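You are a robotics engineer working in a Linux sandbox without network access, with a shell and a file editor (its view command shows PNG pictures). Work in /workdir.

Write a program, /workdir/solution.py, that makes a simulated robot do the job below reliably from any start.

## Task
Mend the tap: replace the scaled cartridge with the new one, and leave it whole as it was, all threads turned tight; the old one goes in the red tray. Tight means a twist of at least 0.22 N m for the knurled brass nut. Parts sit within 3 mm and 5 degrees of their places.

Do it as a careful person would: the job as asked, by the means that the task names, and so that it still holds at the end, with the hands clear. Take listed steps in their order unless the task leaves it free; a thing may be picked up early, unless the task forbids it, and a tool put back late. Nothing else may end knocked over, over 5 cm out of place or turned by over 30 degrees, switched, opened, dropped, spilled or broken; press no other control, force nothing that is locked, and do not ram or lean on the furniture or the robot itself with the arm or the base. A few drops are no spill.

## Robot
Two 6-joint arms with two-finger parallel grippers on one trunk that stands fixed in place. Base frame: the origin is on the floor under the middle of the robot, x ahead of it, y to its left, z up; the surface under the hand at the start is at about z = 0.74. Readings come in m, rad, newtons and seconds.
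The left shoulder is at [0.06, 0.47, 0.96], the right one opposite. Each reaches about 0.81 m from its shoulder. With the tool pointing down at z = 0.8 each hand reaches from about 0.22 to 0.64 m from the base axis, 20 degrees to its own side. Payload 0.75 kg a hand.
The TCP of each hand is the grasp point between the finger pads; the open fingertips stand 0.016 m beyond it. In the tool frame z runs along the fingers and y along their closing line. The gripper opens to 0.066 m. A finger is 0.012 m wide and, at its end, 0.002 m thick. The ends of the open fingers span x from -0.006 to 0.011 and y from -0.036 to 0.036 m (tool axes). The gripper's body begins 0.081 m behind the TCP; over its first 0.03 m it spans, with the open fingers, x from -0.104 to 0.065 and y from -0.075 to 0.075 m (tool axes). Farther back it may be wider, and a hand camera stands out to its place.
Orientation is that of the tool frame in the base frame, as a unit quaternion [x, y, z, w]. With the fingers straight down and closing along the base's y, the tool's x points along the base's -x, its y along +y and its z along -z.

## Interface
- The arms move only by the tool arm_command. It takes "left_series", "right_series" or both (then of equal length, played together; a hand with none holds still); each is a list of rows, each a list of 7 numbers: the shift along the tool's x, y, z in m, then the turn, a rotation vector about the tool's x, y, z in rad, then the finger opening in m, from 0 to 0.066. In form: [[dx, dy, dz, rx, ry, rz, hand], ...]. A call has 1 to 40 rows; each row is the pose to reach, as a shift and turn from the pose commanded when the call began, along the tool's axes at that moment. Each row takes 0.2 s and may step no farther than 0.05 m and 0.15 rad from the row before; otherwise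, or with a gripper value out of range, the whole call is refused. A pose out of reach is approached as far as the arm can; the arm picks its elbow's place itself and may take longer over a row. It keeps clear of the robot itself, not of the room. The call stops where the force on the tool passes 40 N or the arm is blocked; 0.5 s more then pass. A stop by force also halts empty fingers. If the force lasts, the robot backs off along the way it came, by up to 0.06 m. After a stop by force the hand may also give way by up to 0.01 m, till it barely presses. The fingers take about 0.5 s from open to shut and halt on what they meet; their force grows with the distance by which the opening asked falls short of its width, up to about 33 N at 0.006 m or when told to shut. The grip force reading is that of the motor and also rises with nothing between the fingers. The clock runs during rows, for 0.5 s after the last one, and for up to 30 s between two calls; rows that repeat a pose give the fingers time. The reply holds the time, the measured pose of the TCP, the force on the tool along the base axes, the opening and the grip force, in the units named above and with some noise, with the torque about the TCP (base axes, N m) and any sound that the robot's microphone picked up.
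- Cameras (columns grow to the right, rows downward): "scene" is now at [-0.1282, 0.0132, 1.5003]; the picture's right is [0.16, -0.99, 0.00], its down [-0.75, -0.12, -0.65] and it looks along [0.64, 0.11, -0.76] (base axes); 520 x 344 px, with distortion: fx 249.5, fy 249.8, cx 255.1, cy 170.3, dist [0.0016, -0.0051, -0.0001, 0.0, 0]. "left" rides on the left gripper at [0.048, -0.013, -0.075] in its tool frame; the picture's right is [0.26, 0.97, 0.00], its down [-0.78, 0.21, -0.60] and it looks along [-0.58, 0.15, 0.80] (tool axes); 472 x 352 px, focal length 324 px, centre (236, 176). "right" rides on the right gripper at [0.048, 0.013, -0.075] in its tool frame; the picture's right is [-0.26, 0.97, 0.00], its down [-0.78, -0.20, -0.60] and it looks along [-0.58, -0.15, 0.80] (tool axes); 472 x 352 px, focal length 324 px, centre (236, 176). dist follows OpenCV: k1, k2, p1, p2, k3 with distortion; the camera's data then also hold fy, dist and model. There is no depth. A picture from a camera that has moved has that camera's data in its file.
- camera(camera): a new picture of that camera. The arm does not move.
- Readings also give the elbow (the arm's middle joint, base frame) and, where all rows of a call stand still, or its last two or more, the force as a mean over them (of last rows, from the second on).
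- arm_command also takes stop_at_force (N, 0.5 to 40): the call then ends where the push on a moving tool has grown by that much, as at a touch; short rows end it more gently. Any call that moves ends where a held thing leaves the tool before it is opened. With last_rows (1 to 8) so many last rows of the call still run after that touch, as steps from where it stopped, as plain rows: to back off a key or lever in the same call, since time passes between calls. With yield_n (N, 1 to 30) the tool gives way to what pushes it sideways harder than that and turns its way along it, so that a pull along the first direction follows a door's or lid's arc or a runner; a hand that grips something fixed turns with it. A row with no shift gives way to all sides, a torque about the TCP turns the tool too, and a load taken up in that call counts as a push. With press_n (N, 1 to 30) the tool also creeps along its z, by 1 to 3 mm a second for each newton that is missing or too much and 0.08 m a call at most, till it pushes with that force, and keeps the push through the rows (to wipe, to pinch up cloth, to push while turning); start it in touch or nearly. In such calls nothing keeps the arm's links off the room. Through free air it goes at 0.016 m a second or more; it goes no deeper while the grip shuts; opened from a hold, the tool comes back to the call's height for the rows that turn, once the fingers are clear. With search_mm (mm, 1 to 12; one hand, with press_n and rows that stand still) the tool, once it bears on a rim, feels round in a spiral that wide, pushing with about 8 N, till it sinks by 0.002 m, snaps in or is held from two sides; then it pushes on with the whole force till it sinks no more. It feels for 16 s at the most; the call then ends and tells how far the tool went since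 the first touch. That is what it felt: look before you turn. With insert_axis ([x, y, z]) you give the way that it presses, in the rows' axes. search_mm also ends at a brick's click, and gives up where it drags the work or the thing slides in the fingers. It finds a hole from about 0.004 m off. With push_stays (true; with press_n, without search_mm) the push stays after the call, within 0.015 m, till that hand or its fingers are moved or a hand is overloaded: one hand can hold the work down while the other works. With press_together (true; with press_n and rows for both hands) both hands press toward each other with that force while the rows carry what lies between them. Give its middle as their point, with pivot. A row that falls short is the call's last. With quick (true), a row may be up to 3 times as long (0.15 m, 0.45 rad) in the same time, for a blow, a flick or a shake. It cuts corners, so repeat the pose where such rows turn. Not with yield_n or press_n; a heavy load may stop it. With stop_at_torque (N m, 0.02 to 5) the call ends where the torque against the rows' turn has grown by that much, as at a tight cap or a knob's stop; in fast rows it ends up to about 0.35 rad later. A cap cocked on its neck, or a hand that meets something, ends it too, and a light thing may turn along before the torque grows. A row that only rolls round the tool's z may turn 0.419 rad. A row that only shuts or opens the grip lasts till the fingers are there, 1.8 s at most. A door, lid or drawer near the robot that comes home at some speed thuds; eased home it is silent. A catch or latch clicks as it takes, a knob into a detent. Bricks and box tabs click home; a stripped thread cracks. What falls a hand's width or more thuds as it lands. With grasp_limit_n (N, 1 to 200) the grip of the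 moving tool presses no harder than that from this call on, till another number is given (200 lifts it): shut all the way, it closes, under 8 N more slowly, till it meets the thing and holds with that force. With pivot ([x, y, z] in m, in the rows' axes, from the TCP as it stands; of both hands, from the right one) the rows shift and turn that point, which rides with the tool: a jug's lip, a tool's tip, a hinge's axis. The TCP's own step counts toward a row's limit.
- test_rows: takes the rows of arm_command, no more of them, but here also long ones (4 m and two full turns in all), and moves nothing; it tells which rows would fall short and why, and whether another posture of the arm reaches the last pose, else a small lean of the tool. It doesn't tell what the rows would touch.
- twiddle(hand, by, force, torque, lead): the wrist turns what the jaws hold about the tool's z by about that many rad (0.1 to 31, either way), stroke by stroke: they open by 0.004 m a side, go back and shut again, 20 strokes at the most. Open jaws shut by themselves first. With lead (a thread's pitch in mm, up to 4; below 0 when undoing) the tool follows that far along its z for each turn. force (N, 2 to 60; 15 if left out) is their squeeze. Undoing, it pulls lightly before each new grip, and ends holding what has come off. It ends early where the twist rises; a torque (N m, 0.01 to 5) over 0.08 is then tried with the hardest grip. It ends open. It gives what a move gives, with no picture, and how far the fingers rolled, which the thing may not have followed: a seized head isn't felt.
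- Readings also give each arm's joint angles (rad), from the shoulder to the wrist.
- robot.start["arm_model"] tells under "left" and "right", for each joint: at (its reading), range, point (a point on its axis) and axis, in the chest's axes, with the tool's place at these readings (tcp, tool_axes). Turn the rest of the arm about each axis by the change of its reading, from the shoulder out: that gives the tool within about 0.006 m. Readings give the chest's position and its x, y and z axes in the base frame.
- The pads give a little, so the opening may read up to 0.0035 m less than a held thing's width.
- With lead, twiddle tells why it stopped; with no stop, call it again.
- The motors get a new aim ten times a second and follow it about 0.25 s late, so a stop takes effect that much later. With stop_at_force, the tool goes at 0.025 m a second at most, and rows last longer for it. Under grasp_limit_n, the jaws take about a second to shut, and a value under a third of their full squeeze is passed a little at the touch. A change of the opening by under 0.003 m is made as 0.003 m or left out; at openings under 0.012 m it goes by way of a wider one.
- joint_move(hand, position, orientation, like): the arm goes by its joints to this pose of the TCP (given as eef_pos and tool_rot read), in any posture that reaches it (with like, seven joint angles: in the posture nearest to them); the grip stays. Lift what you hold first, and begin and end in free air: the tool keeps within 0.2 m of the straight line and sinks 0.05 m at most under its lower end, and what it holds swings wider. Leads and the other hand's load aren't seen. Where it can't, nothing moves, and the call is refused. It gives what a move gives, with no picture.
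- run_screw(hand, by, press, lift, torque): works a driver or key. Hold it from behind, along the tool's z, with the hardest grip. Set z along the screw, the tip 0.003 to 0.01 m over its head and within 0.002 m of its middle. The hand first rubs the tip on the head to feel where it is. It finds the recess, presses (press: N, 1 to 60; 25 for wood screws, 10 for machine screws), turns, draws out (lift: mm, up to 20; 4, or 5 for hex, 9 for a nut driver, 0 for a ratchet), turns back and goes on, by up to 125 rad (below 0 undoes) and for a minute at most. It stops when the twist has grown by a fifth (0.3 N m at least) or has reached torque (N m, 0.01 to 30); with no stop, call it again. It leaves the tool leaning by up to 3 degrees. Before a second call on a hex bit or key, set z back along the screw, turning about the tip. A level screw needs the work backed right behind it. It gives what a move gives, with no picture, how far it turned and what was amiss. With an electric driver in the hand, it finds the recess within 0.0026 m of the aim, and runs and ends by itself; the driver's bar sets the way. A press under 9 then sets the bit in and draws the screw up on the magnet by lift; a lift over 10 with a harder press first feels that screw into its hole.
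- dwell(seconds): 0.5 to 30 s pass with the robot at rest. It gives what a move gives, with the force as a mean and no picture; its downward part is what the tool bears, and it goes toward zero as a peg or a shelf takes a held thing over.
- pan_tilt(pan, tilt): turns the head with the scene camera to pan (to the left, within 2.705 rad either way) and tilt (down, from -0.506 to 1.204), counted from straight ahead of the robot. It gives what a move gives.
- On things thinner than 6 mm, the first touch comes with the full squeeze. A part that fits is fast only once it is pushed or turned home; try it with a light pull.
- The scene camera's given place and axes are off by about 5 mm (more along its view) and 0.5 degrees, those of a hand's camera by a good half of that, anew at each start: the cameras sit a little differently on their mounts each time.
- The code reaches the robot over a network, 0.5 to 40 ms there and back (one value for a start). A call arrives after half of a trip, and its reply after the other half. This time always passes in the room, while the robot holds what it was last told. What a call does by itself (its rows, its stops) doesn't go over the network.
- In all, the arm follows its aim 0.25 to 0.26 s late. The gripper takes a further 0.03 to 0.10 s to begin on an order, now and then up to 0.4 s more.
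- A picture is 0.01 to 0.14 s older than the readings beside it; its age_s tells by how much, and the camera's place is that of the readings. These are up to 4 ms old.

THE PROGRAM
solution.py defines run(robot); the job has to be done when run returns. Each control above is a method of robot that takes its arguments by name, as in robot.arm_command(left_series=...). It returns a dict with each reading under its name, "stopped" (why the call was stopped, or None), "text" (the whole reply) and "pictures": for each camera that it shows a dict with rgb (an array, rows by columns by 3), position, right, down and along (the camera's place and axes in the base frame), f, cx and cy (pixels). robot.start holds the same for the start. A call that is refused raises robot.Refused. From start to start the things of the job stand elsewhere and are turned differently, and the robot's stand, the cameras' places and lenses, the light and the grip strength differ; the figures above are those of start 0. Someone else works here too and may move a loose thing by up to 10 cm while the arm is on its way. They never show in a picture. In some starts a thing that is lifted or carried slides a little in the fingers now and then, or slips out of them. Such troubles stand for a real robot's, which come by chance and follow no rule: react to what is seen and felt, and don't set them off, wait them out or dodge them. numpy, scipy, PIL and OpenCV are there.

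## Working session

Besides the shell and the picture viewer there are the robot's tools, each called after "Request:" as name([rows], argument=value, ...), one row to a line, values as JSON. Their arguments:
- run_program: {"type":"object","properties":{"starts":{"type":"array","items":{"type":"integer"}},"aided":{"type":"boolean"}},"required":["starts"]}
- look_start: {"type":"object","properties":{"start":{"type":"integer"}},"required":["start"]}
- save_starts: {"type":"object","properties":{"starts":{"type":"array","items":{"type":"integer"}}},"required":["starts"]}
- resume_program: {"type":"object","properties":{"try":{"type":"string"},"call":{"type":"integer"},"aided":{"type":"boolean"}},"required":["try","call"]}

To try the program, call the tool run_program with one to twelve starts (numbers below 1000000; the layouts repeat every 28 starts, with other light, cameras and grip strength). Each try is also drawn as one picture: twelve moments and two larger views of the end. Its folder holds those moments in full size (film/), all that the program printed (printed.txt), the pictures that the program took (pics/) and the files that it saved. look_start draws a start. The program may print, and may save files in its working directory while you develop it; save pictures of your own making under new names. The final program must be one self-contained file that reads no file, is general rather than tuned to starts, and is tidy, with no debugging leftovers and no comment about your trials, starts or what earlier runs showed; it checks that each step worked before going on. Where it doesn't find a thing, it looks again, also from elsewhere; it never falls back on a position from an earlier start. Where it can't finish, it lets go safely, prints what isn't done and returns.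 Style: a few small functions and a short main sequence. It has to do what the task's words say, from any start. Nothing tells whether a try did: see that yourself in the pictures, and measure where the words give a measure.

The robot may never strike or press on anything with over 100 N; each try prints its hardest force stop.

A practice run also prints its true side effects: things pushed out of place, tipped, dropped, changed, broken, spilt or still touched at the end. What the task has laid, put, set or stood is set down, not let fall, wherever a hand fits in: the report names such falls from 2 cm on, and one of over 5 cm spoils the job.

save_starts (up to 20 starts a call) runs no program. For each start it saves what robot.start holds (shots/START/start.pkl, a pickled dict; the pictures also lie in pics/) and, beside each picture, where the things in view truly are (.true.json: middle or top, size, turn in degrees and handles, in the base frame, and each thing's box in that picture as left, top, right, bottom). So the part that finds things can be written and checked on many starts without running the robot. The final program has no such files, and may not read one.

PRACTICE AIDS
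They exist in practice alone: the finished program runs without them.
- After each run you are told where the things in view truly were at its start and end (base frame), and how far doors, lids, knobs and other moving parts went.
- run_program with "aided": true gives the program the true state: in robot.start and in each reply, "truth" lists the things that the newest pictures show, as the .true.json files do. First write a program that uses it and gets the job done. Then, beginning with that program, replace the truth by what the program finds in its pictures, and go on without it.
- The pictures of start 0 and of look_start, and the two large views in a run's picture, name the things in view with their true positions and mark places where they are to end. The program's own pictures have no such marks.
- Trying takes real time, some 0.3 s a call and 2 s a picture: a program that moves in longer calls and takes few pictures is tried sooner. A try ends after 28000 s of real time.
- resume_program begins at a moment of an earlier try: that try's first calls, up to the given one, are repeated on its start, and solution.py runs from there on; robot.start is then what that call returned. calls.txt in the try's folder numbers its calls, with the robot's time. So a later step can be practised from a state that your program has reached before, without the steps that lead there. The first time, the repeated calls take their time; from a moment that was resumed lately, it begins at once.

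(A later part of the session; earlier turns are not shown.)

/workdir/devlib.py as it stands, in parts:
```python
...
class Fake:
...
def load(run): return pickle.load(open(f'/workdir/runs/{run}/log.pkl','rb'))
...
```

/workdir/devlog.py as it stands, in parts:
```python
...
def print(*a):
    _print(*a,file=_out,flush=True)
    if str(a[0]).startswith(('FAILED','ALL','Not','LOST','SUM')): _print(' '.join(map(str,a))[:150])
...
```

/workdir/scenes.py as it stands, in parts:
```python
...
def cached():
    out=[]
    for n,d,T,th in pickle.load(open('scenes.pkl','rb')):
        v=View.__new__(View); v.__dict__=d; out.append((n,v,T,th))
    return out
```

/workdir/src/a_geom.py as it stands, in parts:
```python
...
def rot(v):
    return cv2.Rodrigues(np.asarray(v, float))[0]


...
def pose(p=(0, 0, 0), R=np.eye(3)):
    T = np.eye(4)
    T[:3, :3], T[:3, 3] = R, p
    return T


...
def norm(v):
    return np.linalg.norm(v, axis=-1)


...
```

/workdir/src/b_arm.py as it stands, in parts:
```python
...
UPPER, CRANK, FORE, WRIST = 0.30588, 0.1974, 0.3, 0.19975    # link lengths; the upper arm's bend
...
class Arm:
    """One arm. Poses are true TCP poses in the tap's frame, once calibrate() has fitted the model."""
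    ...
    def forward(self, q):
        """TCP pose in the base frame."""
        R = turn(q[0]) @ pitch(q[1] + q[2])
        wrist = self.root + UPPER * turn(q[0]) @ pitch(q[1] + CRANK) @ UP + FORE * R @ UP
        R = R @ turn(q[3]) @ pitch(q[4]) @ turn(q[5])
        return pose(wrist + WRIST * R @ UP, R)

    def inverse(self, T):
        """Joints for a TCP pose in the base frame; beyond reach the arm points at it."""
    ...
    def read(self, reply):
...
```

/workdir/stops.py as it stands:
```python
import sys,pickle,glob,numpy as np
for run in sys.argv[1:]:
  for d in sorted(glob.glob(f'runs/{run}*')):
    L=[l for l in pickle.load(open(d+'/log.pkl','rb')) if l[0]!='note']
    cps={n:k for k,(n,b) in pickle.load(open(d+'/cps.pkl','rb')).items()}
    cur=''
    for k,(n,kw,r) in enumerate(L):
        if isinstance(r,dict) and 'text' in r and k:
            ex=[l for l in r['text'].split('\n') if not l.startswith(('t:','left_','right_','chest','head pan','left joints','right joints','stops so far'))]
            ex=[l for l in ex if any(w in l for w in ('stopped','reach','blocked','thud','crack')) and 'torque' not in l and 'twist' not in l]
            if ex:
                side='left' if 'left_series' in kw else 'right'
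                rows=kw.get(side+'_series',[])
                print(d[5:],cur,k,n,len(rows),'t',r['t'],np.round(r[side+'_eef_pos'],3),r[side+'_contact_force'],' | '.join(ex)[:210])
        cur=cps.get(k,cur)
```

```bash
cd /workdir && awk '/STEP discard/{f=1} f' runs/034_start1002/log.txt | cut -c1-230 | head -70
```

```text
STEP discard old cartridge
   SEEN see old cartridge 0.61 p[-0.  -0.2 58.8] yaw1.0 tilt[-0.2 -0.1] moved[-0.  -0.2 -1.2] TRUTHERR[-0.5 -0.2 -1.2] 1 truetilt 0 call 165
  slide 14 trim[-0.4 -1. ] t249.2 p[  0.6   1.7 140.9] tilt[0.2 0.3] yaw1.3 F[2.3 3.2 3.9] M[-0.24  0.12  0.01] w26.6 ff0.1 err[ 0.9  2.  15.2] [ 0.3 -0.2  0.2]
  slide 6 trim[-0.7 -1.2] t250.1 p[  0.2   0.1 132.1] tilt[0.3 0.1] yaw1.0 F[3.4 3.7 4. ] M[-0.1   0.24  0.05] w26.6 ff0.1 err[0.5 0.4 6.3] [ 0.1 -0.3 -0. ]
  slide 0 trim[-0.8 -1.2] t251.0 p[  0.   -0.1 127. ] tilt[0.  0.1] yaw0.9 F[2.9 3.3 3.7] M[-0.19  0.13  0.07] w26.6 ff0.0 err[0.3 0.1 1.2] [ 0.1 -0.  -0.1]
   SEEN see old cartridge 0.60 p[-0.   0.3 59.5] yaw0.9 tilt[-0.5 -0.1] moved[-0.   0.5  0.7] TRUTHERR[-0.5  0.3 -0.5] 1 truetilt 0 call 170
shut t252.7 p[ -0.   -0.1 126.9] tilt[-0.1  0.2] yaw0.8 F[-0.4  1.4  6. ] M[-0.13 -0.07  0.11] w7.8 ff32.6
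  slide 9 lift t253.7 p[ -0.8  -0.9 130.5] tilt[-0.3 -0. ] yaw0.8 F[ -7.9  -6.9 -16. ] M[ 0.35 -0.31  0.  ] w7.8 ff33.2 err[-0.8 -0.8  3.5] [-0.3  0.3 -0. ]
  slide 13 lift t254.6 p[ -0.6  -0.8 134.5] tilt[-0.4 -0.1] yaw0.8 F[ -5.1  -5.1 -12.9] M[ 0.26 -0.26 -0.01] w7.8 ff33.1 err[-0.6 -0.7  7.6] [-0.3  0.3 -0. ]
  slide 17 lift t255.5 p[ -0.6  -0.8 136.7] tilt[-0.4 -0.1] yaw0.8 F[ -1.4  -2.1 -12. ] M[ 0.3  -0.32  0.  ] w7.8 ff33.0 err[-0.6 -0.7  9.7] [-0.3  0.4 -0.1]
  slide 23 lift t258.7 p[ -1.2   0.3 144.3] tilt[-0.6  0.2] yaw1.0 F[19.9 18.3 -1.3] M[-0.23  0.4   0.06] w7.8 ff32.9 err[-1.2  0.4 17.4] [0.  0.5 0.1]
  slide 30 lift t261.8 p[  0.8   1.  155.4] tilt[0.1 0.2] yaw0.9 F[19.4 19.2  0. ] M[-0.13  0.22  0.01] w7.8 ff32.6 err[ 0.8  1.1 28.4] [-0.  -0.2  0.1]
   SEEN hand [0.57, 0.55, 0.55] old cartridge 0.57 p[-142.6  -32.9  126.5] yaw54.6 tilt[-1.1 -1.2] moved[ 1.4  1.3 -1.3] TRUTHERR[ 0.5  1.9 -0.5] 1 truetilt 2 call 181
  slide 13 trim[-0.6 -0.9] t270.9 p[-142.8  -33.7   82.6] tilt[-0.9 -1.1] yaw55.2 F[1.2 3.3 3.6] M[-0.21  0.14 -0.02] w7.8 ff33.1 err[ 1.2  1.9 13.8] [ 0.4 -0.3  0.2]
  slide 10 trim[-0.6 -0.8] t271.8 p[-144.1  -35.9   79.1] tilt[-1.3 -1.8] yaw54.9 F[-1.  -1.4  2.7] M[ 0.22 -0.18  0.03] w7.8 ff32.6 err[-0.1 -0.3 10.3] [-0.3  0.2 -0. ]
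  slide 7 trim[-1.  -1.4] t272.8 p[-143.1  -34.3   76.2] tilt[-1.  -1.2] yaw55.1 F[1.7 2.3 4.1] M[-0.25  0.09  0.03] w7.8 ff33.3 err[0.9 1.2 7.3] [ 0.3 -0.2  0.1]
  slide 4 trim[-1.2 -1.5] t273.7 p[-143.7  -35.2   73. ] tilt[-1.2 -1.4] yaw54.9 F[0.6 0.1 3.2] M[-0.12  0.11  0.02] w7.8 ff33.1 err[0.4 0.3 4.1] [ 0.1 -0.  -0.1]
  slide 1 trim[-1.4 -1.9] t274.6 p[-143.6  -34.7   71. ] tilt[-0.9 -1.6] yaw54.9 F[1.6 1.9 3.5] M[-0.18  0.21  0.01] w7.8 ff33.3 err[0.5 0.8 2.1] [-0.1 -0.3 -0.1]
  slide -2 trim[-1.1 -2. ] t275.6 p[-144.8  -35.4   67.8] tilt[-1.  -1.4] yaw55.0 F[1.6 1.5 3.9] M[-0.22  0.08  0.03] w7.8 ff32.8 err[-0.8  0.2 -1.1] [ 0.1 -0.1  0. ]
  slide -5 trim[-1.1 -2.4] t276.5 p[-144.   -34.9   67.3] tilt[-0.9 -1.2] yaw55.0 F[0.4 1.8 8.7] M[-0.4   0.27  0.04] w7.8 ff32.8 err[-0.   0.7 -1.6] [ 0.3 -0.2  0. ]
   SEEN see old cartridge 0.73 p[-143.9  -36.    -0.5] yaw54.0 tilt[-0.2  0.1] moved[ 0.1 -0.6  1. ] TRUTHERR[ 0.2  0.8 -0.5] 0 truetilt 0 call 193
STEP discard old cartridge
   SEEN see old cartridge 0.80 p[-144.2  -35.9   -0.5] yaw55.5 tilt[-0.3 -0.1] moved[-0.3  0.  -0. ] TRUTHERR[-0.1  0.8 -0.5] 1 truetilt 0 call 198
  slide 14 trim[-0.3 -0.8] t289.6 p[-144.8  -35.7   82.1] tilt[ 8.3 12. ] yaw55.6 F[-0.3  0.2  3.9] M[ 0.   -0.01  0.06] w26.9 ff0.1 err[ 0.5  1.6 14.6] [ 0.4 -0.3  0.1]
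  slide 6 trim[-0.4 -1. ] t290.5 p[-145.   -36.7   74. ] tilt[ 8.1 11.7] yaw55.3 F[-0.3 -0.9  4. ] M[-0.06  0.1  -0.03] w26.9 ff0.1 err[0.3 0.5 6.5] [ 0.  -0.1 -0.1]
  slide 0 trim[-0.7 -1.4] t291.5 p[-144.8  -36.5   68.8] tilt[ 8.1 11.7] yaw55.3 F[0.8 1.9 4.5] M[-0.23  0.13  0.  ] w26.9 ff0.0 err[0.5 0.8 1.3] [ 0.1 -0.1 -0.1]
   SEEN see old cartridge 0.77 p[-144.   -36.    -0.5] yaw53.8 tilt[-0.4 -0.1] moved[ 0.2 -0.   0.1] TRUTHERR[ 0.1  0.8 -0.5] -0 truetilt 0 call 203
shut t293.1 p[-144.6  -36.4   68.8] tilt[ 8.  11.9] yaw55.5 F[1.2 2.4 6.6] M[-0.34  0.09  0.03] w7.8 ff33.1
  slide 9 lift t294.0 p[-145.9  -37.5   76.6] tilt[ 7.8 11.9] yaw55.4 F[-0.8 -0.5 -8.2] M[ 0.16 -0.18  0.01] w7.8 ff33.0 err[-1.3 -1.2  7.8] [-0.1  0.2 -0.1]
  slide 17 lift t295.0 p[-145.4  -37.4   83.7] tilt[ 7.9 11.8] yaw55.4 F[ 0.1 -0.8 -7.7] M[ 0.19 -0.1  -0.01] w7.8 ff32.8 err[-0.8 -1.  14.9] [-0.1  0.1 -0.1]
LOST t298.5 p[-144.9  -37.1  159.3] tilt[ 7.8 11.7] yaw55.5 F[-0.9 -0.9 -0.3] M[ 0.13 -0.19 -0.02] w0.0 ff26.2 stopped in row 11 (right hand): the held thing left the tool; the commanded pose is now the measured one
CP lost207 207
STEP discard old cartridge
   SEEN scan 1 old cartridge 0.42 p[-59.9  19.1  27.2] yaw-54.3 tilt[46.5 33.5] moved[ 85.   55.8 -62.8] call 216
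   SEEN scan 0 old cartridge 0.49 p[-2.9 -3.2 66. ] yaw103.0 tilt[  0.2 -20.1] moved[142.   33.5 -24.1] call 218
   SEEN scan 1 old cartridge 0.36 p[-34.5 -57.2  27.4] yaw-42.3 tilt[38.6 42.4] moved[110.4 -20.6 -62.7] TRUTHERR[391.   65.3 739.4] -113 truetilt 90 call 220
   SEEN scan 1 old cartridge 0.33 p[-21.2 -64.   30.3] yaw-88.8 tilt[-57.3  -1. ] moved[123.7 -27.4 -59.8] call 222
   SEEN scan True old cartridge 0.54 p[13.9  7.7 63.7] yaw9.8 tilt[ 21.3 -19. ] moved[158.9  44.3 -26.3] call 224
   SEEN see old cartridge 0.03 p[11.9 -3.3 66.8] yaw9.2 tilt[ 21.  -19.1] moved[ -2.  -10.9   3.1] call 229
LOST t362.4 p[ 24.8 -14.1 168.7] tilt[14.1  2.5] yaw9.7 F[1.4 2.4 4.7] M[-0.11  0.27  0.01] w26.7 ff0.1
CP lost229 229
STEP discard old cartridge
   SEEN scan 0 old cartridge 0.46 p[ 3.8 -7.1 61.7] yaw20.2 tilt[-25.6  -3.6] moved[-10.1 -14.8  -1.9] call 236
   SEEN scan 1 old cartridge 0.61 p[  4.5 -41.   57.3] yaw177.8 tilt[ -0.9 -57.3] moved[ -9.4 -48.7  -6.4] call 238
   SEEN scan 0 old cartridge 0.49 p[ 2.4 -1.5 62.6] yaw-172.1 tilt[-13.   21.9] moved[-11.5  -9.1  -1. ] call 240
   SEEN scan True old cartridge 0.41 p[-23.2  27.5  28. ] yaw116.5 tilt[51.3 25.6] moved[-37.1  19.9 -35.7] call 242
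   SEEN scan 1 old cartridge 0.61 p[-7.3 36.3  6.8] yaw0.3 tilt[-0.4 57.3] moved[-21.2  28.6 -56.9] call 244
agreed 0.460202689684444 [[-0.7427  0.6693 -0.0202  0.0056]
 [ 0.0386  0.0128 -0.9992 -0.041 ]
 [-0.6685 -0.7429 -0.0353  0.0589]
 [ 0.      0.      0.      1.    ]]
calib left 4 80.5 0.09995172217047422 [-0.   -1.01  0.47  1.36  0.03  1.86] [ 0.0028  0.0013 -0.0012] [ 0.4665 -0.0649  0.7521]
   SEEN scan 1 old cartridge 0.44 p[-12.   68.8  23.6] yaw-120.1 tilt[ 49.6 -28.7] moved[-25.9  61.2 -40.1] call 256
   SEEN scan 1 old cartridge 0.42 p[-94.2 254.6  38.7] yaw124.2 tilt[-47.4 -32.2] moved[-108.1  246.9  -25. ] call 258
   SEEN scan 1 old cartridge 0.43 p[ 2.5 57.1 13.6] yaw-67.1 tilt[-52.8 -22.3] moved[-11.5  49.4 -50.1] call 260
   SEEN scan 0 old cartridge 0.21 p[-18.8  53.7   3.6] yaw-98.8 tilt[-0.  0.] moved[-32.7  46.1 -60.1] call 262
   SEEN scan True old cartridge 0.64 p[ 6.3 -0.9 65.7] yaw-17.9 tilt[ 0.5 10.2] moved[-7.7 -8.5  2. ] call 264
   SEEN see old cartridge 0.48 p[-2.3 -2.  59.6] yaw-13.6 tilt[-0.3 10.2] moved[-8.6 -1.1 -6. ] call 270
LOST t516.8 p[  6.2  12.5 176.5] tilt[0.1 0.4] yaw-17.9 F[-0.1  1.4  3.8] M[-0.04 -0.02  0.02] w26.7 ff0.0
CP lost270 270
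STEP discard old cartridge
   SEEN scan 1 old cartridge 0.50 p[ -7.  -34.4  41.3] yaw0.6 tilt[  0.5 -57.3] moved[-13.3 -33.5 -24.4] call 277
   SEEN scan True old cartridge 0.50 p[ 15.1 -38.9  37.1] yaw179.0 tilt[  0.6 -57.2] moved[  8.8 -38.  -28.6] call 279
   SEEN scan 1 old cartridge 0.55 p[ 6.8 37.3 13. ] yaw-171.0 tilt[ 1.1 57.2] moved[  0.5  38.2 -52.6] call 281
   SEEN scan True old cartridge 0.39 p[25.6 37.8 23.1] yaw-109.6 tilt[-54.   19.1] moved[ 19.3  38.7 -42.6] call 283
   SEEN scan 1 old cartridge 0.61 p[-8.3 36.3  7.6] yaw-0.5 tilt[ 0.4 57.3] moved[-14.6  37.2 -58. ] call 285
agreed 0.5809788335137519 [[ 0.6293 -0.7771  0.0086 -0.0079]
 [-0.0063  0.0059  1.      0.0362]
 [-0.7771 -0.6293 -0.0012  0.0068]
 [ 0.      0.      0.      1.    ]]
```

View /workdir/runs/034_start1002/film.png

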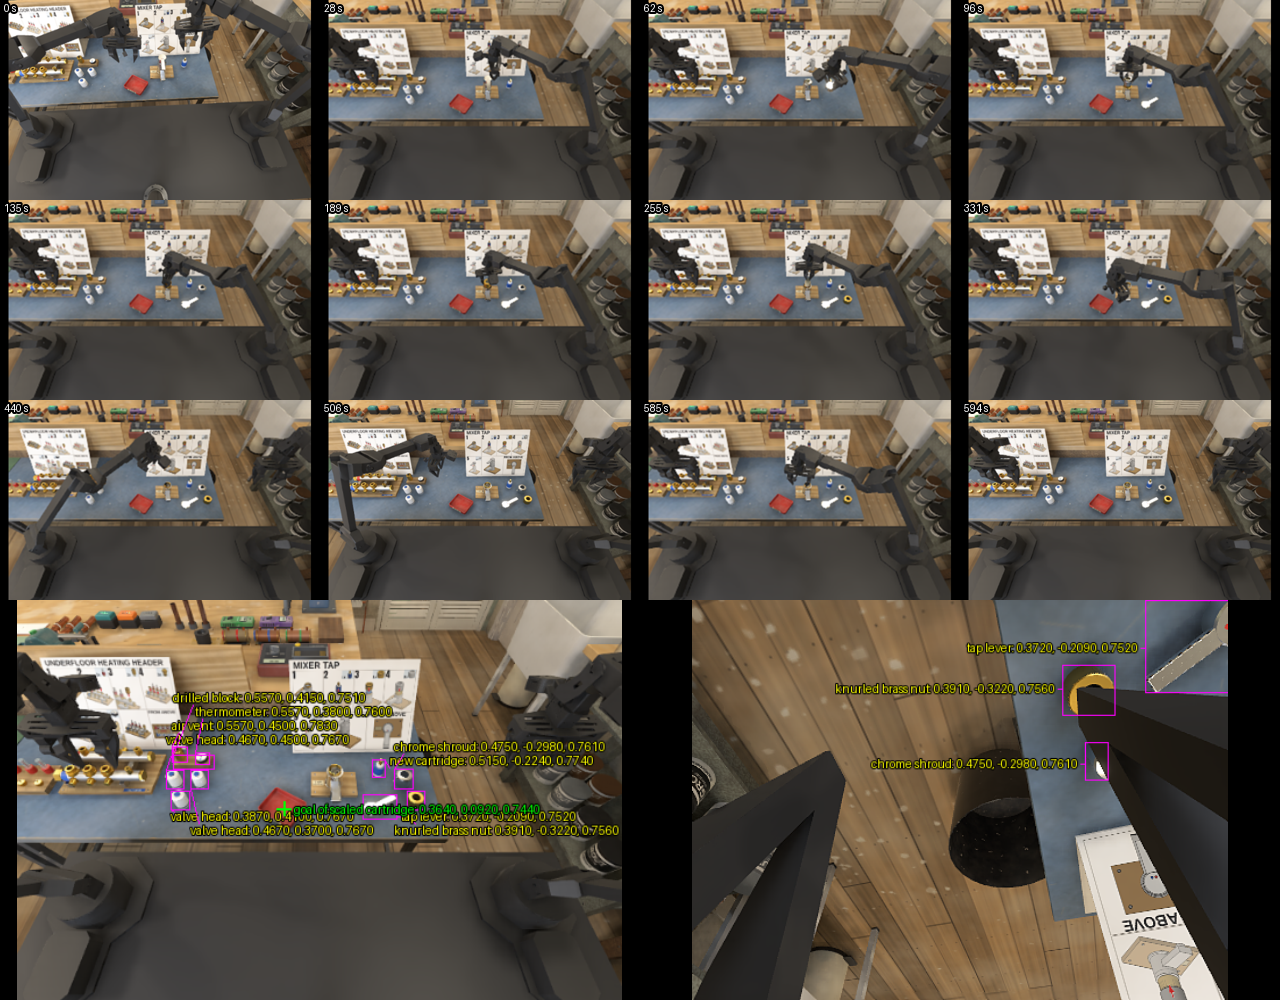

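```bash
cd /workdir && grep -n "calib\|STEP\|LOST\|stopped" runs/034_start1000/log.txt | cut -c1-250; python3 stops.py 034_start1000 | cut -c1-200
```

```text
1:calib left 8 158.5 0.2455633747540682 [-0.01 -0.07 -0.29 -1.12  0.97  5.63] [-0.002  -0.0008 -0.0014] [0.507  0.0764 0.7447]
3:STEP take_off lever
12:  slide 13 lift t55.2 p[ -2.7   0.8 147.2] tilt[ 6.6 -0.9] yaw1.3 F[-17.   15.4  -4.2] M[-0.15 -0.28  0.02] w47.2 ff31.1 err[-2.   1.3 14.5] [-0.9 -0.9 -0.2] heard: pop stopped in row 6 (left hand): the force on the tool passed its limit at 40 N (
23:STEP take_off shroud
48:STEP unscrew nut
76:STEP take_off nut
99:STEP discard old cartridge
107:  slide 14 lift t259.7 p[ -3.5   1.6 131.9] tilt[ 5.4 -0.2] yaw-0.3 F[-17.1  16.2  -7.1] M[-0.3  -0.36  0.03] w7.9 ff30.7 err[-3.   1.7  4.8] [-0.   0.5 -0.1] stopped in row 5 (left hand): the force on the tool passed its limit at 40 N (the readi
108:  slide 18 lift t261.1 p[ -0.9   1.  137.9] tilt[ 5.3 -0.4] yaw-1.0 F[-17.8  17.1  -6.2] M[-0.27 -0.19 -0.02] w7.9 ff30.7 err[-0.5  1.1 10.9] [-0.1  0.5 -0.8] stopped in row 5 (left hand): the force on the tool passed its limit at 40 N (the readi
109:  slide 24 lift t262.4 p[  0.5   0.2 139.8] tilt[5.  0.1] yaw-0.6 F[-18.7  17.   -7.6] M[-0.26 -0.29  0.01] w7.9 ff31.0 err[ 1.   0.4 12.7] [ 0.3  0.8 -0.3] stopped in row 4 (left hand): the force on the tool passed its limit at 40 N (the reading
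110:  slide 30 lift t263.6 p[  0.4   0.6 141.8] tilt[4.6 0.2] yaw-1.0 F[-17.6  17.3  -7.4] M[-0.3  -0.31 -0.03] w7.9 ff31.0 err[ 0.8  0.7 14.8] [ 0.5  1.2 -0.7] stopped in row 4 (left hand): the force on the tool passed its limit at 40 N (the reading
111:  slide 36 lift t264.9 p[  1.    0.  144.1] tilt[4.6 0.4] yaw-0.8 F[-18.8  16.5  -7.7] M[-0.28 -0.34  0.06] w7.9 ff30.5 err[ 1.4  0.1 17. ] [ 0.6  1.3 -0.6] stopped in row 4 (left hand): the force on the tool passed its limit at 40 N (the reading
123:STEP put_on new cartridge
143:STEP put_on new cartridge
172:STEP put_on nut
203:STEP tighten nut
207:LOST t442.2 p[  2.2  -3.4 123.2] tilt[ 0.9 -0.9] yaw107.8 F[-2.6  1.9 -0.5] M[0.27 0.17 0.03] w64.4 ff0.1
209:STEP tighten nut
242:stroke t565.2 p[ 0.2 -0.4 97.7] tilt[-0.   0.2] yaw-91.8 F[ 15.8 -12.5   6.5] M[ 0.1   0.49 -0.32] w45.7 ff30.1 err[-0.3  1.2 -4. ] [  0.1  -0.3 160.3] stopped in row 21 (left hand): the torque grew by the amount asked; the commanded pose is now 
249:STEP unscrew nut
267:LOST t622.7 p[-1.2 -0.6 82.6] tilt[-1.1  0.8] yaw170.1 F[-10.8   9.1  -4.7] M[-0.95 -0.12 -0.02] w52.9 ff30.9
269:STEP unscrew nut
297:STEP put_on nut
328:STEP tighten nut
344:stroke t800.5 p[ -0.3  -3.6 102.5] tilt[-0.1 -0.5] yaw62.1 F[ 6.5 -4.5  6.1] M[-0.04  0.22 -0.07] w45.7 ff29.5 err[-1.  -2.   0.7] [ -0.5  -0.1 -45.8] stopped in row 9 (left hand): the torque grew by the amount asked; the commanded pose is now th
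366:STEP unscrew nut
401:STEP put_on nut
433:STEP tighten nut
456:stroke t1062.6 p[ 0.2 -1.  96.6] tilt[-0.4  0.5] yaw-95.6 F[-13.7  12.4   0. ] M[-0.25 -0.4  -0.44] w45.7 ff30.6 err[-0.3  0.5 -4.2] [  0.6  -0.5 156.5] stopped in row 22 (left hand): the torque grew by the amount asked; the commanded pose is now
464:STEP put_on shroud
496:STEP put_on lever
528:STEP check_tray old cartridge
034_start1000 s0 37 arm_command 13 t 55.2 [0.509 0.079 0.89 ] [-16.9, 15.5, -4.2] stopped in row 6 (left hand): the force on the tool passed its limit at 40 N (the readings are from after the stop); t
034_start1000 s4 176 arm_command 13 t 259.7 [0.508 0.079 0.875] [-17.0, 16.3, -7.1] stopped in row 5 (left hand): the force on the tool passed its limit at 40 N (the readings are from after the stop);
034_start1000 s4 177 arm_command 13 t 261.1 [0.51  0.079 0.881] [-17.7, 17.2, -6.2] stopped in row 5 (left hand): the force on the tool passed its limit at 40 N (the readings are from after the stop);
034_start1000 s4 178 arm_command 13 t 262.4 [0.512 0.078 0.883] [-18.6, 17.1, -7.6] stopped in row 4 (left hand): the force on the tool passed its limit at 40 N (the readings are from after the stop);
034_start1000 s4 179 arm_command 13 t 263.6 [0.512 0.078 0.885] [-17.5, 17.4, -7.4] stopped in row 4 (left hand): the force on the tool passed its limit at 40 N (the readings are from after the stop);
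034_start1000 s4 180 arm_command 13 t 264.9 [0.512 0.078 0.887] [-18.7, 16.6, -7.7] stopped in row 4 (left hand): the force on the tool passed its limit at 40 N (the readings are from after the stop);
```

```bash
cd /workdir && sed -n '186,268p' runs/034_start1000/log.txt | sed 's/ ff[0-9.]*//; s/trim\[[^]]*\]//' | cut -c1-190
```

```text
  slide 34  t413.1 p[ -1.2   0.2 133.8] tilt[4.9 0.1] yaw0.2 F[ 21.9 -19.   -1.5] M[ 0.25  0.16 -0.05] w45.7 err[-0.   0.  32.5] [0.1 0.  0.1]
  slide 26  t414.1 p[ -0.8  -0.4 127.7] tilt[ 5.  -0.1] yaw0.1 F[ 19.8 -17.6   0. ] M[0.22 0.2  0.02] w45.7 err[ 0.3 -0.6 26.4] [-0.1 -0.1 -0. ]
  slide 18  t415.0 p[ -1.3   0.1 119.7] tilt[ 4.9 -0.1] yaw0.1 F[ 19.1 -18.4  -1.8] M[ 0.25  0.16 -0.01] w45.7 err[-0.1 -0.1 18.5] [-0.1 -0.  -0.1]
  slide 13  t416.0 p[ -2.    0.6 112.3] tilt[4.3 0.2] yaw0.4 F[-16.3  14.8  -2.6] M[-0.15 -0.16 -0.03] w45.7 err[-0.9  0.4 11. ] [0.2 0.5 0.2]
  slide 10  t416.9 p[  1.1   1.  111.5] tilt[ 5. -0.] yaw-0.1 F[ 20.5 -19.7  -1.9] M[0.11 0.26 0.05] w45.7 err[ 2.2  0.9 10.3] [ 0.  -0.1 -0.3]
  slide 7  t417.8 p[ -1.3  -0.1 107.8] tilt[4.9 0.1] yaw-0.2 F[ 21.  -18.2  -2.9] M[ 0.22  0.15 -0.04] w45.7 err[-0.1 -0.2  6.6] [ 0.2 -0.  -0.4]
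  slide 4  t418.7 p[ -1.4  -1.1 104.7] tilt[ 4.8 -0.4] yaw0.3 F[ 13.4 -11.   -4.1] M[-0.06 -0.08  0.  ] w45.7 err[-0.2 -1.2  3.4] [-0.4  0.   0.1]
  slide 1  t419.7 p[ -0.7  -0.4 104.9] tilt[ 4.9 -0.4] yaw0.4 F[ 14.  -12.7  -3.9] M[-0.07 -0.    0.02] w45.7 err[ 0.5 -0.5  3.6] [-0.4 -0.   0.2]
  slide -2  t420.7 p[ -2.1  -0.6 101.7] tilt[ 4.9 -0.3] yaw0.2 F[ 20.1 -17.6  -1. ] M[ 0.11  0.32 -0.04] w45.7 err[-0.9 -0.8  0.4] [-0.3 -0.   0. ]
  slide -5  t421.6 p[ -2.   -0.7 101.5] tilt[ 5.1 -0.2] yaw0.2 F[-2.9  2.   5.8] M[-0.16  0.28 -0.02] w45.7 err[-0.9 -0.9  0.3] [-0.2 -0.2  0. ]
  slide -8  t422.5 p[ -1.9  -0.7 101.4] tilt[ 5.1 -0.2] yaw0.2 F[-2.2 -0.7  9.7] M[0.19 0.41 0.09] w45.7 err[-0.8 -0.9  0.2] [-0.1 -0.2  0. ]
  slide -11  t423.4 p[ -1.8  -0.7 101.3] tilt[ 5.1 -0.2] yaw0.2 F[ 0.8 -3.  15.8] M[0.33 0.41 0.08] w45.7 err[-0.6 -0.8  0.1] [-0.2 -0.3  0. ]
  slide -3  t424.3 p[ -1.9  -0.8 101.4] tilt[4.9 0. ] yaw0.2 F[-9.4  8.4  5.5] M[-0.19 -0.12 -0.03] w45.7 err[-0.7 -0.9  0.1] [ 0. -0.  0.]
  slide -6  t425.2 p[ -1.7  -0.8 101.2] tilt[ 4.9 -0. ] yaw0.2 F[-18.9  15.5   9.4] M[-0.14 -0.18 -0.02] w45.7 err[-0.6 -0.9 -0. ] [-0. -0.  0.]
  slide -9  t426.1 p[ -1.4  -0.7 101. ] tilt[ 5.  -0.2] yaw0.1 F[ 6.1 -7.  17.5] M[0.31 0.41 0.03] w45.7 err[-0.2 -0.8 -0.3] [-0.1 -0.2 -0.1]
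   SEEN see nut 0.84 p[-1.5 -0.5 78.6] yaw0.0 tilt[0. 0.] moved[-1.5 -0.5  1.6] TRUTHERR[-1.5 -0.5  1.1] -111 truetilt 0 call 314
CP s7 315
STEP tighten nut
   SEEN see nut 0.87 p[ 0.4 -1.2 78.9] yaw0.0 tilt[-0.  0.] moved[ 0.4 -1.2  0.3] TRUTHERR[ 0.4 -1.2  1.4] -111 truetilt 0 call 318
  slide 14  t441.3 p[ -0.5  -0.1 115.6] tilt[-0.2  0.1] yaw108.0 F[-12.6  10.1   0.2] M[-0.08 -0.24 -0.01] w64.4 err[-0.9  1.1 12.7] [0.1 0.2 0.1]
  slide 6  t442.2 p[  2.2  -3.4 123.2] tilt[ 0.9 -0.9] yaw107.8 F[-2.6  1.9 -0.5] M[0.27 0.17 0.03] w64.4 err[ 1.8 -2.2 20.3] [-0.9 -0.9 -0.1]
LOST t442.2 p[  2.2  -3.4 123.2] tilt[ 0.9 -0.9] yaw107.8 F[-2.6  1.9 -0.5] M[0.27 0.17 0.03] w64.4
CP lost321 321
STEP tighten nut
   SEEN scan True nut 0.75 p[-2.9  0.7 78.6] yaw-0.0 tilt[-0.2  0.5] moved[-3.3  1.9 -0.3] TRUTHERR[-2.9  0.7  1.1] -111 truetilt 0 call 328
   SEEN see nut 0.86 p[ 0.4 -1.2 79. ] yaw-0.0 tilt[-0.  0.] moved[ 0.4 -1.2  0.4] TRUTHERR[ 0.4 -1.2  1.5] -111 truetilt 0 call 331
  slide 14  t466.4 p[ -0.3  -0.9 116.7] tilt[-0.1  0.1] yaw107.6 F[-10.6   8.8   0.6] M[-0.13 -0.23 -0.03] w64.4 err[-0.7  0.3 13.7] [ 0.1  0.1 -0.3]
  slide 6  t467.3 p[  0.4  -1.3 111. ] tilt[ 0.4 -0.3] yaw108.2 F[ 17.6 -14.9  -0.9] M[0.16 0.24 0.  ] w64.4 err[-0.  -0.1  8. ] [-0.3 -0.4  0.3]
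  slide 0  t468.2 p[  1.6  -0.4 103.1] tilt[-0.2 -0. ] yaw107.7 F[-13.8  11.6  -0.2] M[-0.11 -0.26  0.04] w64.4 err[1.1 0.8 0.1] [-0.   0.2 -0.2]
   SEEN see nut 0.84 p[ 0.5 -1.5 77.7] yaw0.0 tilt[ 0.2 -0.1] moved[ 0.  -0.3 -1.3] TRUTHERR[ 0.5 -1.5  0.2] -111 truetilt 0 call 336
  slide 0  t469.4 p[  1.4  -2.1 103.5] tilt[0.3 0.1] yaw107.7 F[ 15.5 -13.   -2.4] M[ 0.1   0.23 -0.01] w64.4 err[ 0.9 -0.6  1.8] [ 0.1 -0.3 -0.2]
  slide 0  t470.3 p[  1.   -2.5 107. ] tilt[ 0.2 -0.4] yaw108.1 F[-4.5  4.3 -4.3] M[-0.15 -0.22 -0.04] w64.4 err[ 0.4 -0.9  5.3] [-0.4 -0.2  0.2]
  slide 0  t471.2 p[-0.8  1.6 96.7] tilt[-0.8  0.8] yaw108.1 F[ 5.3 -5.4  2.5] M[0.14 0.25 0.04] w64.4 err[-1.3  3.1 -5.1] [0.8 0.8 0.2]
  slide 0  t472.1 p[ -0.1  -2.2 100.4] tilt[ 0.  -0.2] yaw107.7 F[-1.5  2.  -5. ] M[-0.11 -0.25 -0.02] w64.4 err[-0.7 -0.6 -1.3] [-0.2 -0.  -0.2]
shut t473.4 p[  0.5  -1.8 100.4] tilt[ 0.1 -0.2] yaw107.6 F[ 4.6 -3.1 -0.9] M[0.07 0.02 0.  ] w45.7
press t474.4 p[  0.6  -1.9 100.2] tilt[ 0.3 -0.2] yaw107.8 F[-16.6  16.5   3.6] M[-0.28  0.09 -0.15] w45.7 err[ 0.  -0.3 -1.5] [-0.2 -0.3 -0.1]
stroke t486.4 p[ 0.7 -1.  97.2] tilt[-0.1  0.4] yaw170.4 F[-18.4  16.3   4.1] M[-0.26 -0.27  0.04] w45.7 err[ 0.1  0.6 -4.5] [ 0.4 -0.1 62.6]
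  slide 0  t493.0 p[  1.6  -2.5 103.2] tilt[ 0.1 -0.1] yaw107.9 F[ 5.6 -5.2 -3.9] M[-0.05 -0.18 -0.01] w65.5 err[ 1.  -1.   2.5] [-0.1 -0.1 -0. ]
  slide 0  t493.9 p[  1.6  -1.3 101.9] tilt[ 0.2 -0.1] yaw108.0 F[ 16.5 -15.7  -2. ] M[ 0.21  0.13 -0.07] w65.5 err[1.1 0.2 1.2] [-0.1 -0.2  0.1]
  slide 0  t494.8 p[  1.5  -3.7 112. ] tilt[ 0.6 -0.7] yaw107.8 F[ 5.9 -4.9 -1.3] M[0.1  0.05 0.04] w65.5 err[ 0.9 -2.1 11.3] [-0.7 -0.6 -0.1]
  slide 0  t495.8 p[-0.2  0.5 97.5] tilt[-1.   0.8] yaw107.7 F[-9.2  8.1  0.9] M[-0.23 -0.16  0.04] w65.5 err[-0.7  2.  -3.2] [ 0.8  1.  -0.2]
shut t497.1 p[-0.1  0.6 97.5] tilt[-0.9  0.8] yaw107.7 F[-6.1  5.2  2.2] M[-0.14  0.16 -0.03] w45.7
press t498.0 p[ 0.1  0.4 97.6] tilt[-0.7  0.8] yaw107.6 F[10.7 -7.9  0. ] M[ 0.28  0.44 -0.04] w45.7 err[-0.5  2.  -4.1] [ 0.8  0.7 -0.3]
stroke t510.0 p[-0.8 -0.6 97.3] tilt[-0.1  0.4] yaw170.6 F[-13.2  12.   -7.3] M[-0.31 -0.29  0.07] w45.7 err[-1.4  1.  -4.4] [ 0.4 -0.1 62.7]
  slide 0  t516.5 p[-1.  -1.9 96.9] tilt[-0.5  0.3] yaw107.9 F[-13.7  12.9  -0.4] M[-0.15 -0.24 -0.02] w65.5 err[-1.6 -0.3 -2.8] [ 0.3  0.5 -0. ]
  slide 0  t517.5 p[  3.1  -3.4 100.9] tilt[ 0.6 -0.2] yaw108.0 F[ 14.4 -13.9  -2.3] M[ 0.13  0.27 -0.04] w65.5 err[ 2.5 -1.9  1.1] [-0.2 -0.6  0.1]
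  slide 0  t518.4 p[  1.1  -1.8 101.1] tilt[0.2 0. ] yaw108.0 F[ 17.8 -15.2  -2. ] M[ 0.24  0.17 -0.03] w65.5 err[ 0.5 -0.2  1.4] [ 0.  -0.2  0.1]
shut t519.7 p[  0.2  -2.2 101. ] tilt[ 0.2 -0.3] yaw107.9 F[-11.7  10.1  -7.7] M[-0.18 -0.07 -0.03] w45.7
press t520.6 p[  0.6  -2.3 100.6] tilt[-0.  0.] yaw107.8 F[-15.6  13.7   3.5] M[-0.12 -0.34 -0.01] w45.7 err[ 0.1 -0.7 -1.1] [ 0.   0.  -0.1]
stroke t540.2 p[ 1.5 -0.7 96.9] tilt[-0.1  0.3] yaw170.2 F[ 7.3 -6.8 10.6] M[0.37 0.24 0.08] w45.7 err[ 0.9  0.8 -4.8] [ 0.3 -0.1 62.3]
  slide 0  t546.9 p[ 1.  -2.7 99.4] tilt[ 0.1 -0.3] yaw107.8 F[ 17.6 -14.5  -3.1] M[0.23 0.13 0.  ] w65.5 err[ 0.4 -1.2  0.7] [-0.3 -0.1 -0.1]
  slide 0  t547.8 p[  2.1  -3.2 115.6] tilt[ 0.8 -0.7] yaw107.8 F[-10.2   8.   -0.4] M[-0.27 -0.16 -0.01] w65.5 err[ 1.6 -1.7 16.8] [-0.7 -0.8 -0.1]
  slide 0  t548.7 p[ 0.1  0.7 96.2] tilt[-0.3  0.5] yaw108.2 F[ 4.1 -3.   3. ] M[0.27 0.14 0.  ] w65.5 err[-0.5  2.3 -2.5] [0.5 0.3 0.3]
  slide 0  t549.7 p[-0.4 -0.9 96.6] tilt[-0.5  0.2] yaw108.0 F[-12.9  11.1  -0.7] M[-0.08 -0.22  0.02] w65.5 err[-0.9  0.6 -2.1] [0.2 0.5 0.1]
shut t551.0 p[ 0.3 -0.9 96.7] tilt[-0.4  0.4] yaw107.8 F[-1.   2.7  6.1] M[-0.07 -0.18  0.04] w46.1
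press t551.9 p[ 0.2 -1.  96.9] tilt[-0.2  0.3] yaw107.8 F[ 15.2 -11.7   0.2] M[ 0.29  0.36 -0.02] w45.7 err[-0.4  0.6 -4.8] [ 0.3  0.2 -0.1]
stroke t565.2 p[ 0.2 -0.4 97.7] tilt[-0.   0.2] yaw-91.8 F[ 15.8 -12.5   6.5] M[ 0.1   0.49 -0.32] w45.7 err[-0.3  1.2 -4. ] [  0.1  -0.3 160.3] stopped in row 21 (left hand): the torque gre
tight t566.1 p[ 0.5 -0.4 97.8] tilt[-0.   0.2] yaw-91.6 F[ 12.9 -10.7   5.3] M[ 0.28  0.46 -0.06] w45.7 err[-0.1  1.2 -3.9] [  0.1  -0.3 160.5]
tight t567.0 p[ 0.3 -0.4 97.9] tilt[-0.1  0.3] yaw-91.6 F[-16.3  14.3  -5.4] M[-0.37 -0.56 -0.02] w45.7 err[-0.2  1.1 -3.8] [  0.2  -0.4 160.5]
tight t567.9 p[ 0.5 -0.4 97.8] tilt[-0.   0.3] yaw-91.6 F[ 15.6 -12.5   5.6] M[0.19 0.51 0.21] w45.7 err[-0.   1.1 -3.9] [  0.1  -0.4 160.5]
tight t568.8 p[ 0.4 -0.5 97.9] tilt[-0.1  0.4] yaw-91.8 F[-15.5  12.9  -4.9] M[-0.28 -0.47  0.28] w45.7 err[-0.2  1.1 -3.8] [  0.3  -0.6 160.4]
tight t569.7 p[ 0.5 -0.3 97.7] tilt[0.1 0.1] yaw-92.1 F[ 15.2 -13.9   6.2] M[0.33 0.37 0.43] w45.7 err[-0.1  1.3 -4. ] [ -0.1  -0.2 160. ]
   SEEN see nut 0.80 p[ 0.   1.2 76. ] yaw-0.0 tilt[-0.1  0. ] moved[0.  1.2 3.5] TRUTHERR[0.  1.2 3.5] -111 truetilt 0 call 384
STEP unscrew nut
   SEEN see nut 0.84 p[ 1.1 -0.1 74.1] yaw0.0 tilt[ 0.  -0.1] moved[ 1.1 -0.1 -1.9] TRUTHERR[ 1.1 -0.1  1.6] -111 truetilt 0 call 388
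  slide 14  t585.2 p[  0.1   0.5 111.9] tilt[-0.2 -0. ] yaw169.9 F[-15.1  13.3   0.1] M[-0.16 -0.23 -0.03] w65.5 err[-1.   0.7 13.8] [-0.   0.2 -0. ]
  slide 6  t586.2 p[ 0.8 -0.1 89.5] tilt[-0.4  0.9] yaw170.0 F[10.8 -9.5 -1.2] M[ 0.16  0.14 -0.03] w65.5 err[-0.3  0.  -8.6] [0.9 0.4 0. ]
  slide 0  t587.2 p[  2.   -0.8 100.8] tilt[ 0.3 -0.7] yaw170.0 F[ 12.6 -11.   -2.2] M[0.16 0.06 0.01] w65.5 err[ 0.9 -0.7  2.7] [-0.7 -0.3  0.1]
   SEEN see nut 0.77 p[ 1.2 -0.5 73.2] yaw0.0 tilt[ 0.2 -0. ] moved[ 0.1 -0.4 -0.9] TRUTHERR[ 1.2 -0.5  0.7] -111 truetilt 0 call 393
  slide 0  t588.4 p[  1.8  -0.9 100.4] tilt[ 0.4 -0.3] yaw170.0 F[-6.6  6.8  2. ] M[-0.09 -0.01 -0.04] w65.5 err[ 0.5 -0.4  3.2] [-0.3 -0.4  0. ]
shut t589.7 p[ 1.  -0.8 97.4] tilt[0.1 0.1] yaw170.1 F[ 11.8 -11.1  10.1] M[0.42 0.26 0.02] w46.1
break t591.6 p[ 2.3 -0.4 96.8] tilt[0.1 0.2] yaw-173.3 F[ 12.5 -10.1   9.4] M[ 0.33  0.27 -0.07] w45.7
stroke t597.4 p[ 0.7 -2.3 97.1] tilt[0.  0.1] yaw107.6 F[-13.2  11.7  -0.2] M[-0.15 -0.5  -0.08] w45.7
  slide 0  t603.9 p[ 2.  -1.  98.2] tilt[ 0.2 -0.2] yaw170.0 F[ 16.2 -13.9  -1.6] M[0.18 0.08 0.04] w65.5 err[ 0.7 -0.4  1. ] [-0.2 -0.2  0. ]
  slide 0  t604.8 p[ 1.3 -0.2 97.9] tilt[ 0.1 -0.1] yaw170.0 F[ 17.3 -15.6  -1.6] M[ 0.01 -0.11  0.  ] w65.5 err[0.  0.3 0.7] [-0.1 -0.1  0. ]
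shut t606.1 p[ 0.8 -0.4 97.8] tilt[-0.1 -0.2] yaw169.9 F[ 6.3 -6.9 -0.3] M[-0.13 -0.35  0.03] w45.7
break t608.0 p[ 0.3 -0.3 99.5] tilt[-0.1 -0.1] yaw-173.3 F[ 18.5 -16.9  -0.6] M[ 0.31  0.34 -0.05] w45.7
stroke t613.7 p[  0.4  -0.6 100.8] tilt[-0.1 -0.3] yaw107.3 F[ 17.8 -16.2   0.4] M[ 0.08  0.59 -0.06] w45.7
  slide 0  t620.3 p[ 2.8 -0.9 95.4] tilt[ 0.4 -0.3] yaw169.9 F[-7.5  6.9  0.7] M[-0.11 -0.01 -0.01] w65.5 err[ 1.5 -0.4 -1.8] [-0.3 -0.4 -0.1]
  slide 0  t621.2 p[ 1.5 -0.1 95.8] tilt[-0.4  0.4] yaw169.9 F[ 4.6 -3.4  1.9] M[0.12 0.22 0.04] w65.5 err[ 0.2  0.4 -1.4] [ 0.4  0.4 -0.1]
shut t622.7 p[-1.2 -0.6 82.6] tilt[-1.1  0.8] yaw170.1 F[-10.8   9.1  -4.7] M[-0.95 -0.12 -0.02] w52.9
LOST t622.7 p[-1.2 -0.6 82.6] tilt[-1.1  0.8] yaw170.1 F[-10.8   9.1  -4.7] M[-0.95 -0.12 -0.02] w52.9
CP lost409 409
```

```bash
cd /workdir && cat > t40.py <<'EOF'
from scenes import *
lay={}
for n,v,T,th in cached():
    if n.startswith('shot'): lay.setdefault(int(n[4:])%28,[]).append(T[:2,3])
st=pickle.load(open('shots/0/start.pkl','rb')); arms=[Arm(Fake(st),s) for s in('left','right')]
print(arms[0].root)
print({k:(v[0].round(3).tolist(),round(min(norm(np.r_[v[0],0.74+0.1+WRIST]-a.root) for a in arms),4)) for k,v in sorted(lay.items())})
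L=[l for l in load('034_start1000') if l[0]!='note']
a=Arm(Fake(L[0][2]),'left'); aim=None
for k,(n,kw,r) in enumerate(L):
    if n=='joint_move' and kw['hand']=='left': aim=pose(kw['position'],Rotation.from_quat(kw['orientation']).as_matrix())
    if n=='arm_command' and 'left_series' in kw:
        row=np.array(kw['left_series'][-1]); aim=aim@pose(row[:3],rot(row[3:6])); a.read(r)
        if r['stopped']: aim=a.forward(a.q)
        if 329<=k<=372: print(k,len(kw['left_series']),'aim',a.inverse(aim)[1:3].round(3),'q',a.q[1:3].round(3),'raw',np.array(r['left_joint angles'])[[1,3]],'diff',(a.inverse(aim)-a.q)[[1,2,4]].round(3),'str %.4f'%norm(aim[:3,3]-WRIST*aim[:3,2]-a.root),'z %.1f'%(r['left_eef_pos'][2]*1000),[l for l in r['text'].split('\n') if 'reach' in l or 'short' in l])
EOF
OMP_NUM_THREADS=1 python3 t40.py | cut -c1-1100
```

```text
[0.06   0.4699 0.9602]
{0: ([0.412, 0.03], np.float64(0.569)), 1: ([0.412, -0.02], np.float64(0.5769)), 2: ([0.383, -0.129], np.float64(0.4765)), 3: ([0.462, -0.07], np.float64(0.5727)), 4: ([0.512, 0.08], np.float64(0.6022)), 5: ([0.412, 0.13], np.float64(0.4957)), 6: ([0.362, -0.02], np.float64(0.5478)), 7: ([0.412, -0.07], np.float64(0.5388)), 8: ([0.462, 0.08], np.float64(0.5656)), 9: ([0.462, 0.03], np.float64(0.6012)), 10: ([0.462, -0.07], np.float64(0.5727)), 11: ([0.412, -0.07], np.float64(0.5388)), 12: ([0.462, -0.22], np.float64(0.4801)), 13: ([0.412, -0.07], np.float64(0.5388)), 14: ([0.462, -0.07], np.float64(0.5727)), 15: ([0.412, 0.03], np.float64(0.569)), 16: ([0.412, 0.03], np.float64(0.569)), 17: ([0.412, -0.02], np.float64(0.5769)), 18: ([0.412, 0.13], np.float64(0.4957)), 19: ([0.462, 0.03], np.float64(0.6012)), 20: ([0.512, 0.08], np.float64(0.6022)), 21: ([0.362, -0.02], np.float64(0.5478)), 22: ([0.462, -0.07],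 np.float64(0.5727)), 23: ([0.412, -0.02], np.float64(0.5769)), 24: ([0.412, -0.07], np.float64(0.5388)), 25: ([0.412, 0.08], np.float64(0.5313)), 26: ([0.462, 0.08], np.float64
329 3 aim [0.528 1.276] q [0.537 1.276] raw [0.539 1.274] diff [-0.01   0.001 -0.004] str 0.5199 z 915.5 []
330 29 aim [0.991 0.503] q [1.015 0.485] raw [1.016 0.485] diff [-0.024  0.018 -0.015] str 0.5988 z 889.5 []
332 4 aim [1.035 0.502] q [1.044 0.503] raw [1.045 0.503] diff [-0.009 -0.001 -0.001] str 0.5989 z 866.9 []
333 2 aim [1.11  0.371] q [1.154 0.309] raw [1.155 0.309] diff [-0.044  0.062 -0.035] str 0.6038 z 859.2 []
334 2 aim [1.08  0.372] q [1.115 0.407] raw [1.115 0.407] diff [-0.035 -0.035  0.016] str 0.6036 z 853.5 []
335 2 aim [1.133 0.371] q [1.153 0.356] raw [1.154 0.356] diff [-0.02   0.014 -0.009] str 0.6038 z 845.6 []
337 2 aim [1.087 0.381] q [1.154 0.353] raw [1.154 0.353] diff [-0.067  0.028 -0.02 ] str 0.6033 z 846.0 []
338 2 aim [1.082 0.391] q [1.135 0.379] raw [1.136 0.379] diff [-0.054  0.013 -0.012] str 0.6030 z 849.5 []
339 2 aim [1.135 0.381] q [1.151 0.381] raw [1.152 0.382] diff [-0.016 -0.001 -0.003] str 0.6033 z 839.1 []
340 2 aim [1.08  0.395] q [1.131 0.41 ] raw [1.131 0.41 ] diff [-0.051 -0.015  0.002] str 0.6029 z 842.9 []
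341 3 aim [1.08  0.395] q [1.131 0.41 ] raw [1.131 0.41 ] diff [-0.051 -0.015  0.003] str 0.6029 z 842.9 []
342 2 aim [1.131 0.395] q [1.122 0.429] raw [1.122 0.428] diff [ 0.009 -0.034  0.007] str 0.6029 z 842.7 []
343 40 aim [1.131 0.395] q [1.151 0.378] raw [1.152 0.379] diff [-0.02   0.017 -0.028] str 0.6029 z 840.2 []
344 15 aim [1.131 0.395] q [1.154 0.374] raw [1.155 0.374] diff [-0.023  0.021 -0.028] str 0.6029 z 839.7 []
345 3 aim [1.131 0.395] q [1.157 0.43 ] raw [1.157 0.429] diff [-0.025 -0.035  0.02 ] str 0.6029 z 821.5 []
346 19 aim [1.131 0.395] q [1.166 0.401] raw [1.166 0.401] diff [-0.035 -0.006  0.002] str 0.6029 z 824.4 []
347 2 aim [1.086 0.377] q [1.158 0.346] raw [1.159 0.346] diff [-0.072  0.031 -0.019] str 0.6035 z 845.7 []
348 2 aim [1.079 0.399] q [1.14  0.387] raw [1.14  0.387] diff [-0.06   0.012 -0.008] str 0.6028 z 844.4 []
349 2 aim [1.08  0.398] q [1.132 0.368] raw [1.133 0.368] diff [-0.052  0.03  -0.02 ] str 0.6028 z 854.5 []
350 2 aim [1.138 0.379] q [1.192 0.298] raw [1.192 0.298] diff [-0.054  0.081 -0.043] str 0.6034 z 840.0 []
351 3 aim [1.138 0.379] q [1.192 0.297] raw [1.194 0.297] diff [-0.055  0.083 -0.044] str 0.6034 z 840.0 []
352 2 aim [1.083 0.405] q [1.178 0.324] raw [1.18  0.325] diff [-0.095  0.081 -0.066] str 0.6026 z 840.1 []
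353 40 aim [1.083 0.405] q [1.145 0.391] raw [1.147 0.391] diff [-0.062  0.014 -0.019] str 0.6026 z 839.8 []
354 15 aim [1.083 0.405] q [1.129 0.424] raw [1.129 0.424] diff [-0.046 -0.019 -0.002] str 0.6026 z 839.8 []
355 3 aim [1.083 0.405] q [1.129 0.401] raw [1.129 0.401] diff [-0.045  0.004 -0.005] str 0.6026 z 846.9 []
356 19 aim [1.083 0.405] q [1.128 0.391] raw [1.127 0.391] diff [-0.044  0.014 -0.009] str 0.6026 z 850.5 []
357 2 aim [1.133 0.391] q [1.154 0.376] raw [1.154 0.377] diff [-0.02   0.015 -0.01 ] str 0.6030 z 839.4 []
358 2 aim [1.078 0.406] q [1.16  0.351] raw [1.161 0.351] diff [-0.082  0.055 -0.029] str 0.6026 z 843.4 []
359 2 aim [1.07  0.422] q [1.142 0.386] raw [1.143 0.386] diff [-0.072  0.035 -0.023] str 0.6021 z 843.6 []
360 3 aim [1.07  0.422] q [1.126 0.418] raw [1.127 0.417] diff [-0.056  0.004 -0.004] str 0.6021 z 843.5 []
361 2 aim [1.131 0.395] q [1.151 0.368] raw [1.152 0.368] diff [-0.02   0.027 -0.023] str 0.6029 z 843.1 []
362 40 aim [1.131 0.395] q [1.145 0.389] raw [1.145 0.389] diff [-0.014  0.006 -0.02 ] str 0.6029 z 840.8 []
363 40 aim [1.131 0.395] q [1.146 0.391] raw [1.147 0.391] diff [-0.015  0.004 -0.01 ] str 0.6029 z 839.7 []
364 10 aim [1.131 0.395] q [1.158 0.368] raw [1.159 0.368] diff [-0.026  0.027 -0.021] str 0.6029 z 839.4 []
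365 3 aim [1.131 0.395] q [1.162 0.41 ] raw [1.162 0.41 ] diff [-0.03  -0.015  0.009] str 0.6029 z 824.5 []
366 19 aim [1.131 0.395] q [1.164 0.374] raw [1.166 0.374] diff [-0.033  0.021 -0.014] str 0.6029 z 833.8 []
367 2 aim [1.084 0.396] q [1.141 0.393] raw [1.141 0.393] diff [-0.057  0.003 -0.003] str 0.6029 z 841.9 []
368 2 aim [1.084 0.398] q [1.134 0.354] raw [1.134 0.354] diff [-0.05   0.044 -0.027] str 0.6028 z 858.1 []
369 2 aim [1.143 0.375] q [1.138 0.41 ] raw [1.138 0.41 ] diff [ 0.005 -0.036  0.018] str 0.6035 z 838.7 []
370 2 aim [1.14  0.371] q [1.151 0.382] raw [1.152 0.382] diff [-0.011 -0.011  0.004] str 0.6038 z 839.1 []
371 3 aim [1.14  0.371] q [1.161 0.362] raw [1.161 0.361] diff [-0.021  0.009 -0.006] str 0.6038 z 839.2 []
372 2 aim [1.083 0.405] q [1.145 0.394] raw [1.145 0.394] diff [-0.061  0.011 -0.017] str 0.6026 z 839.4 []
```

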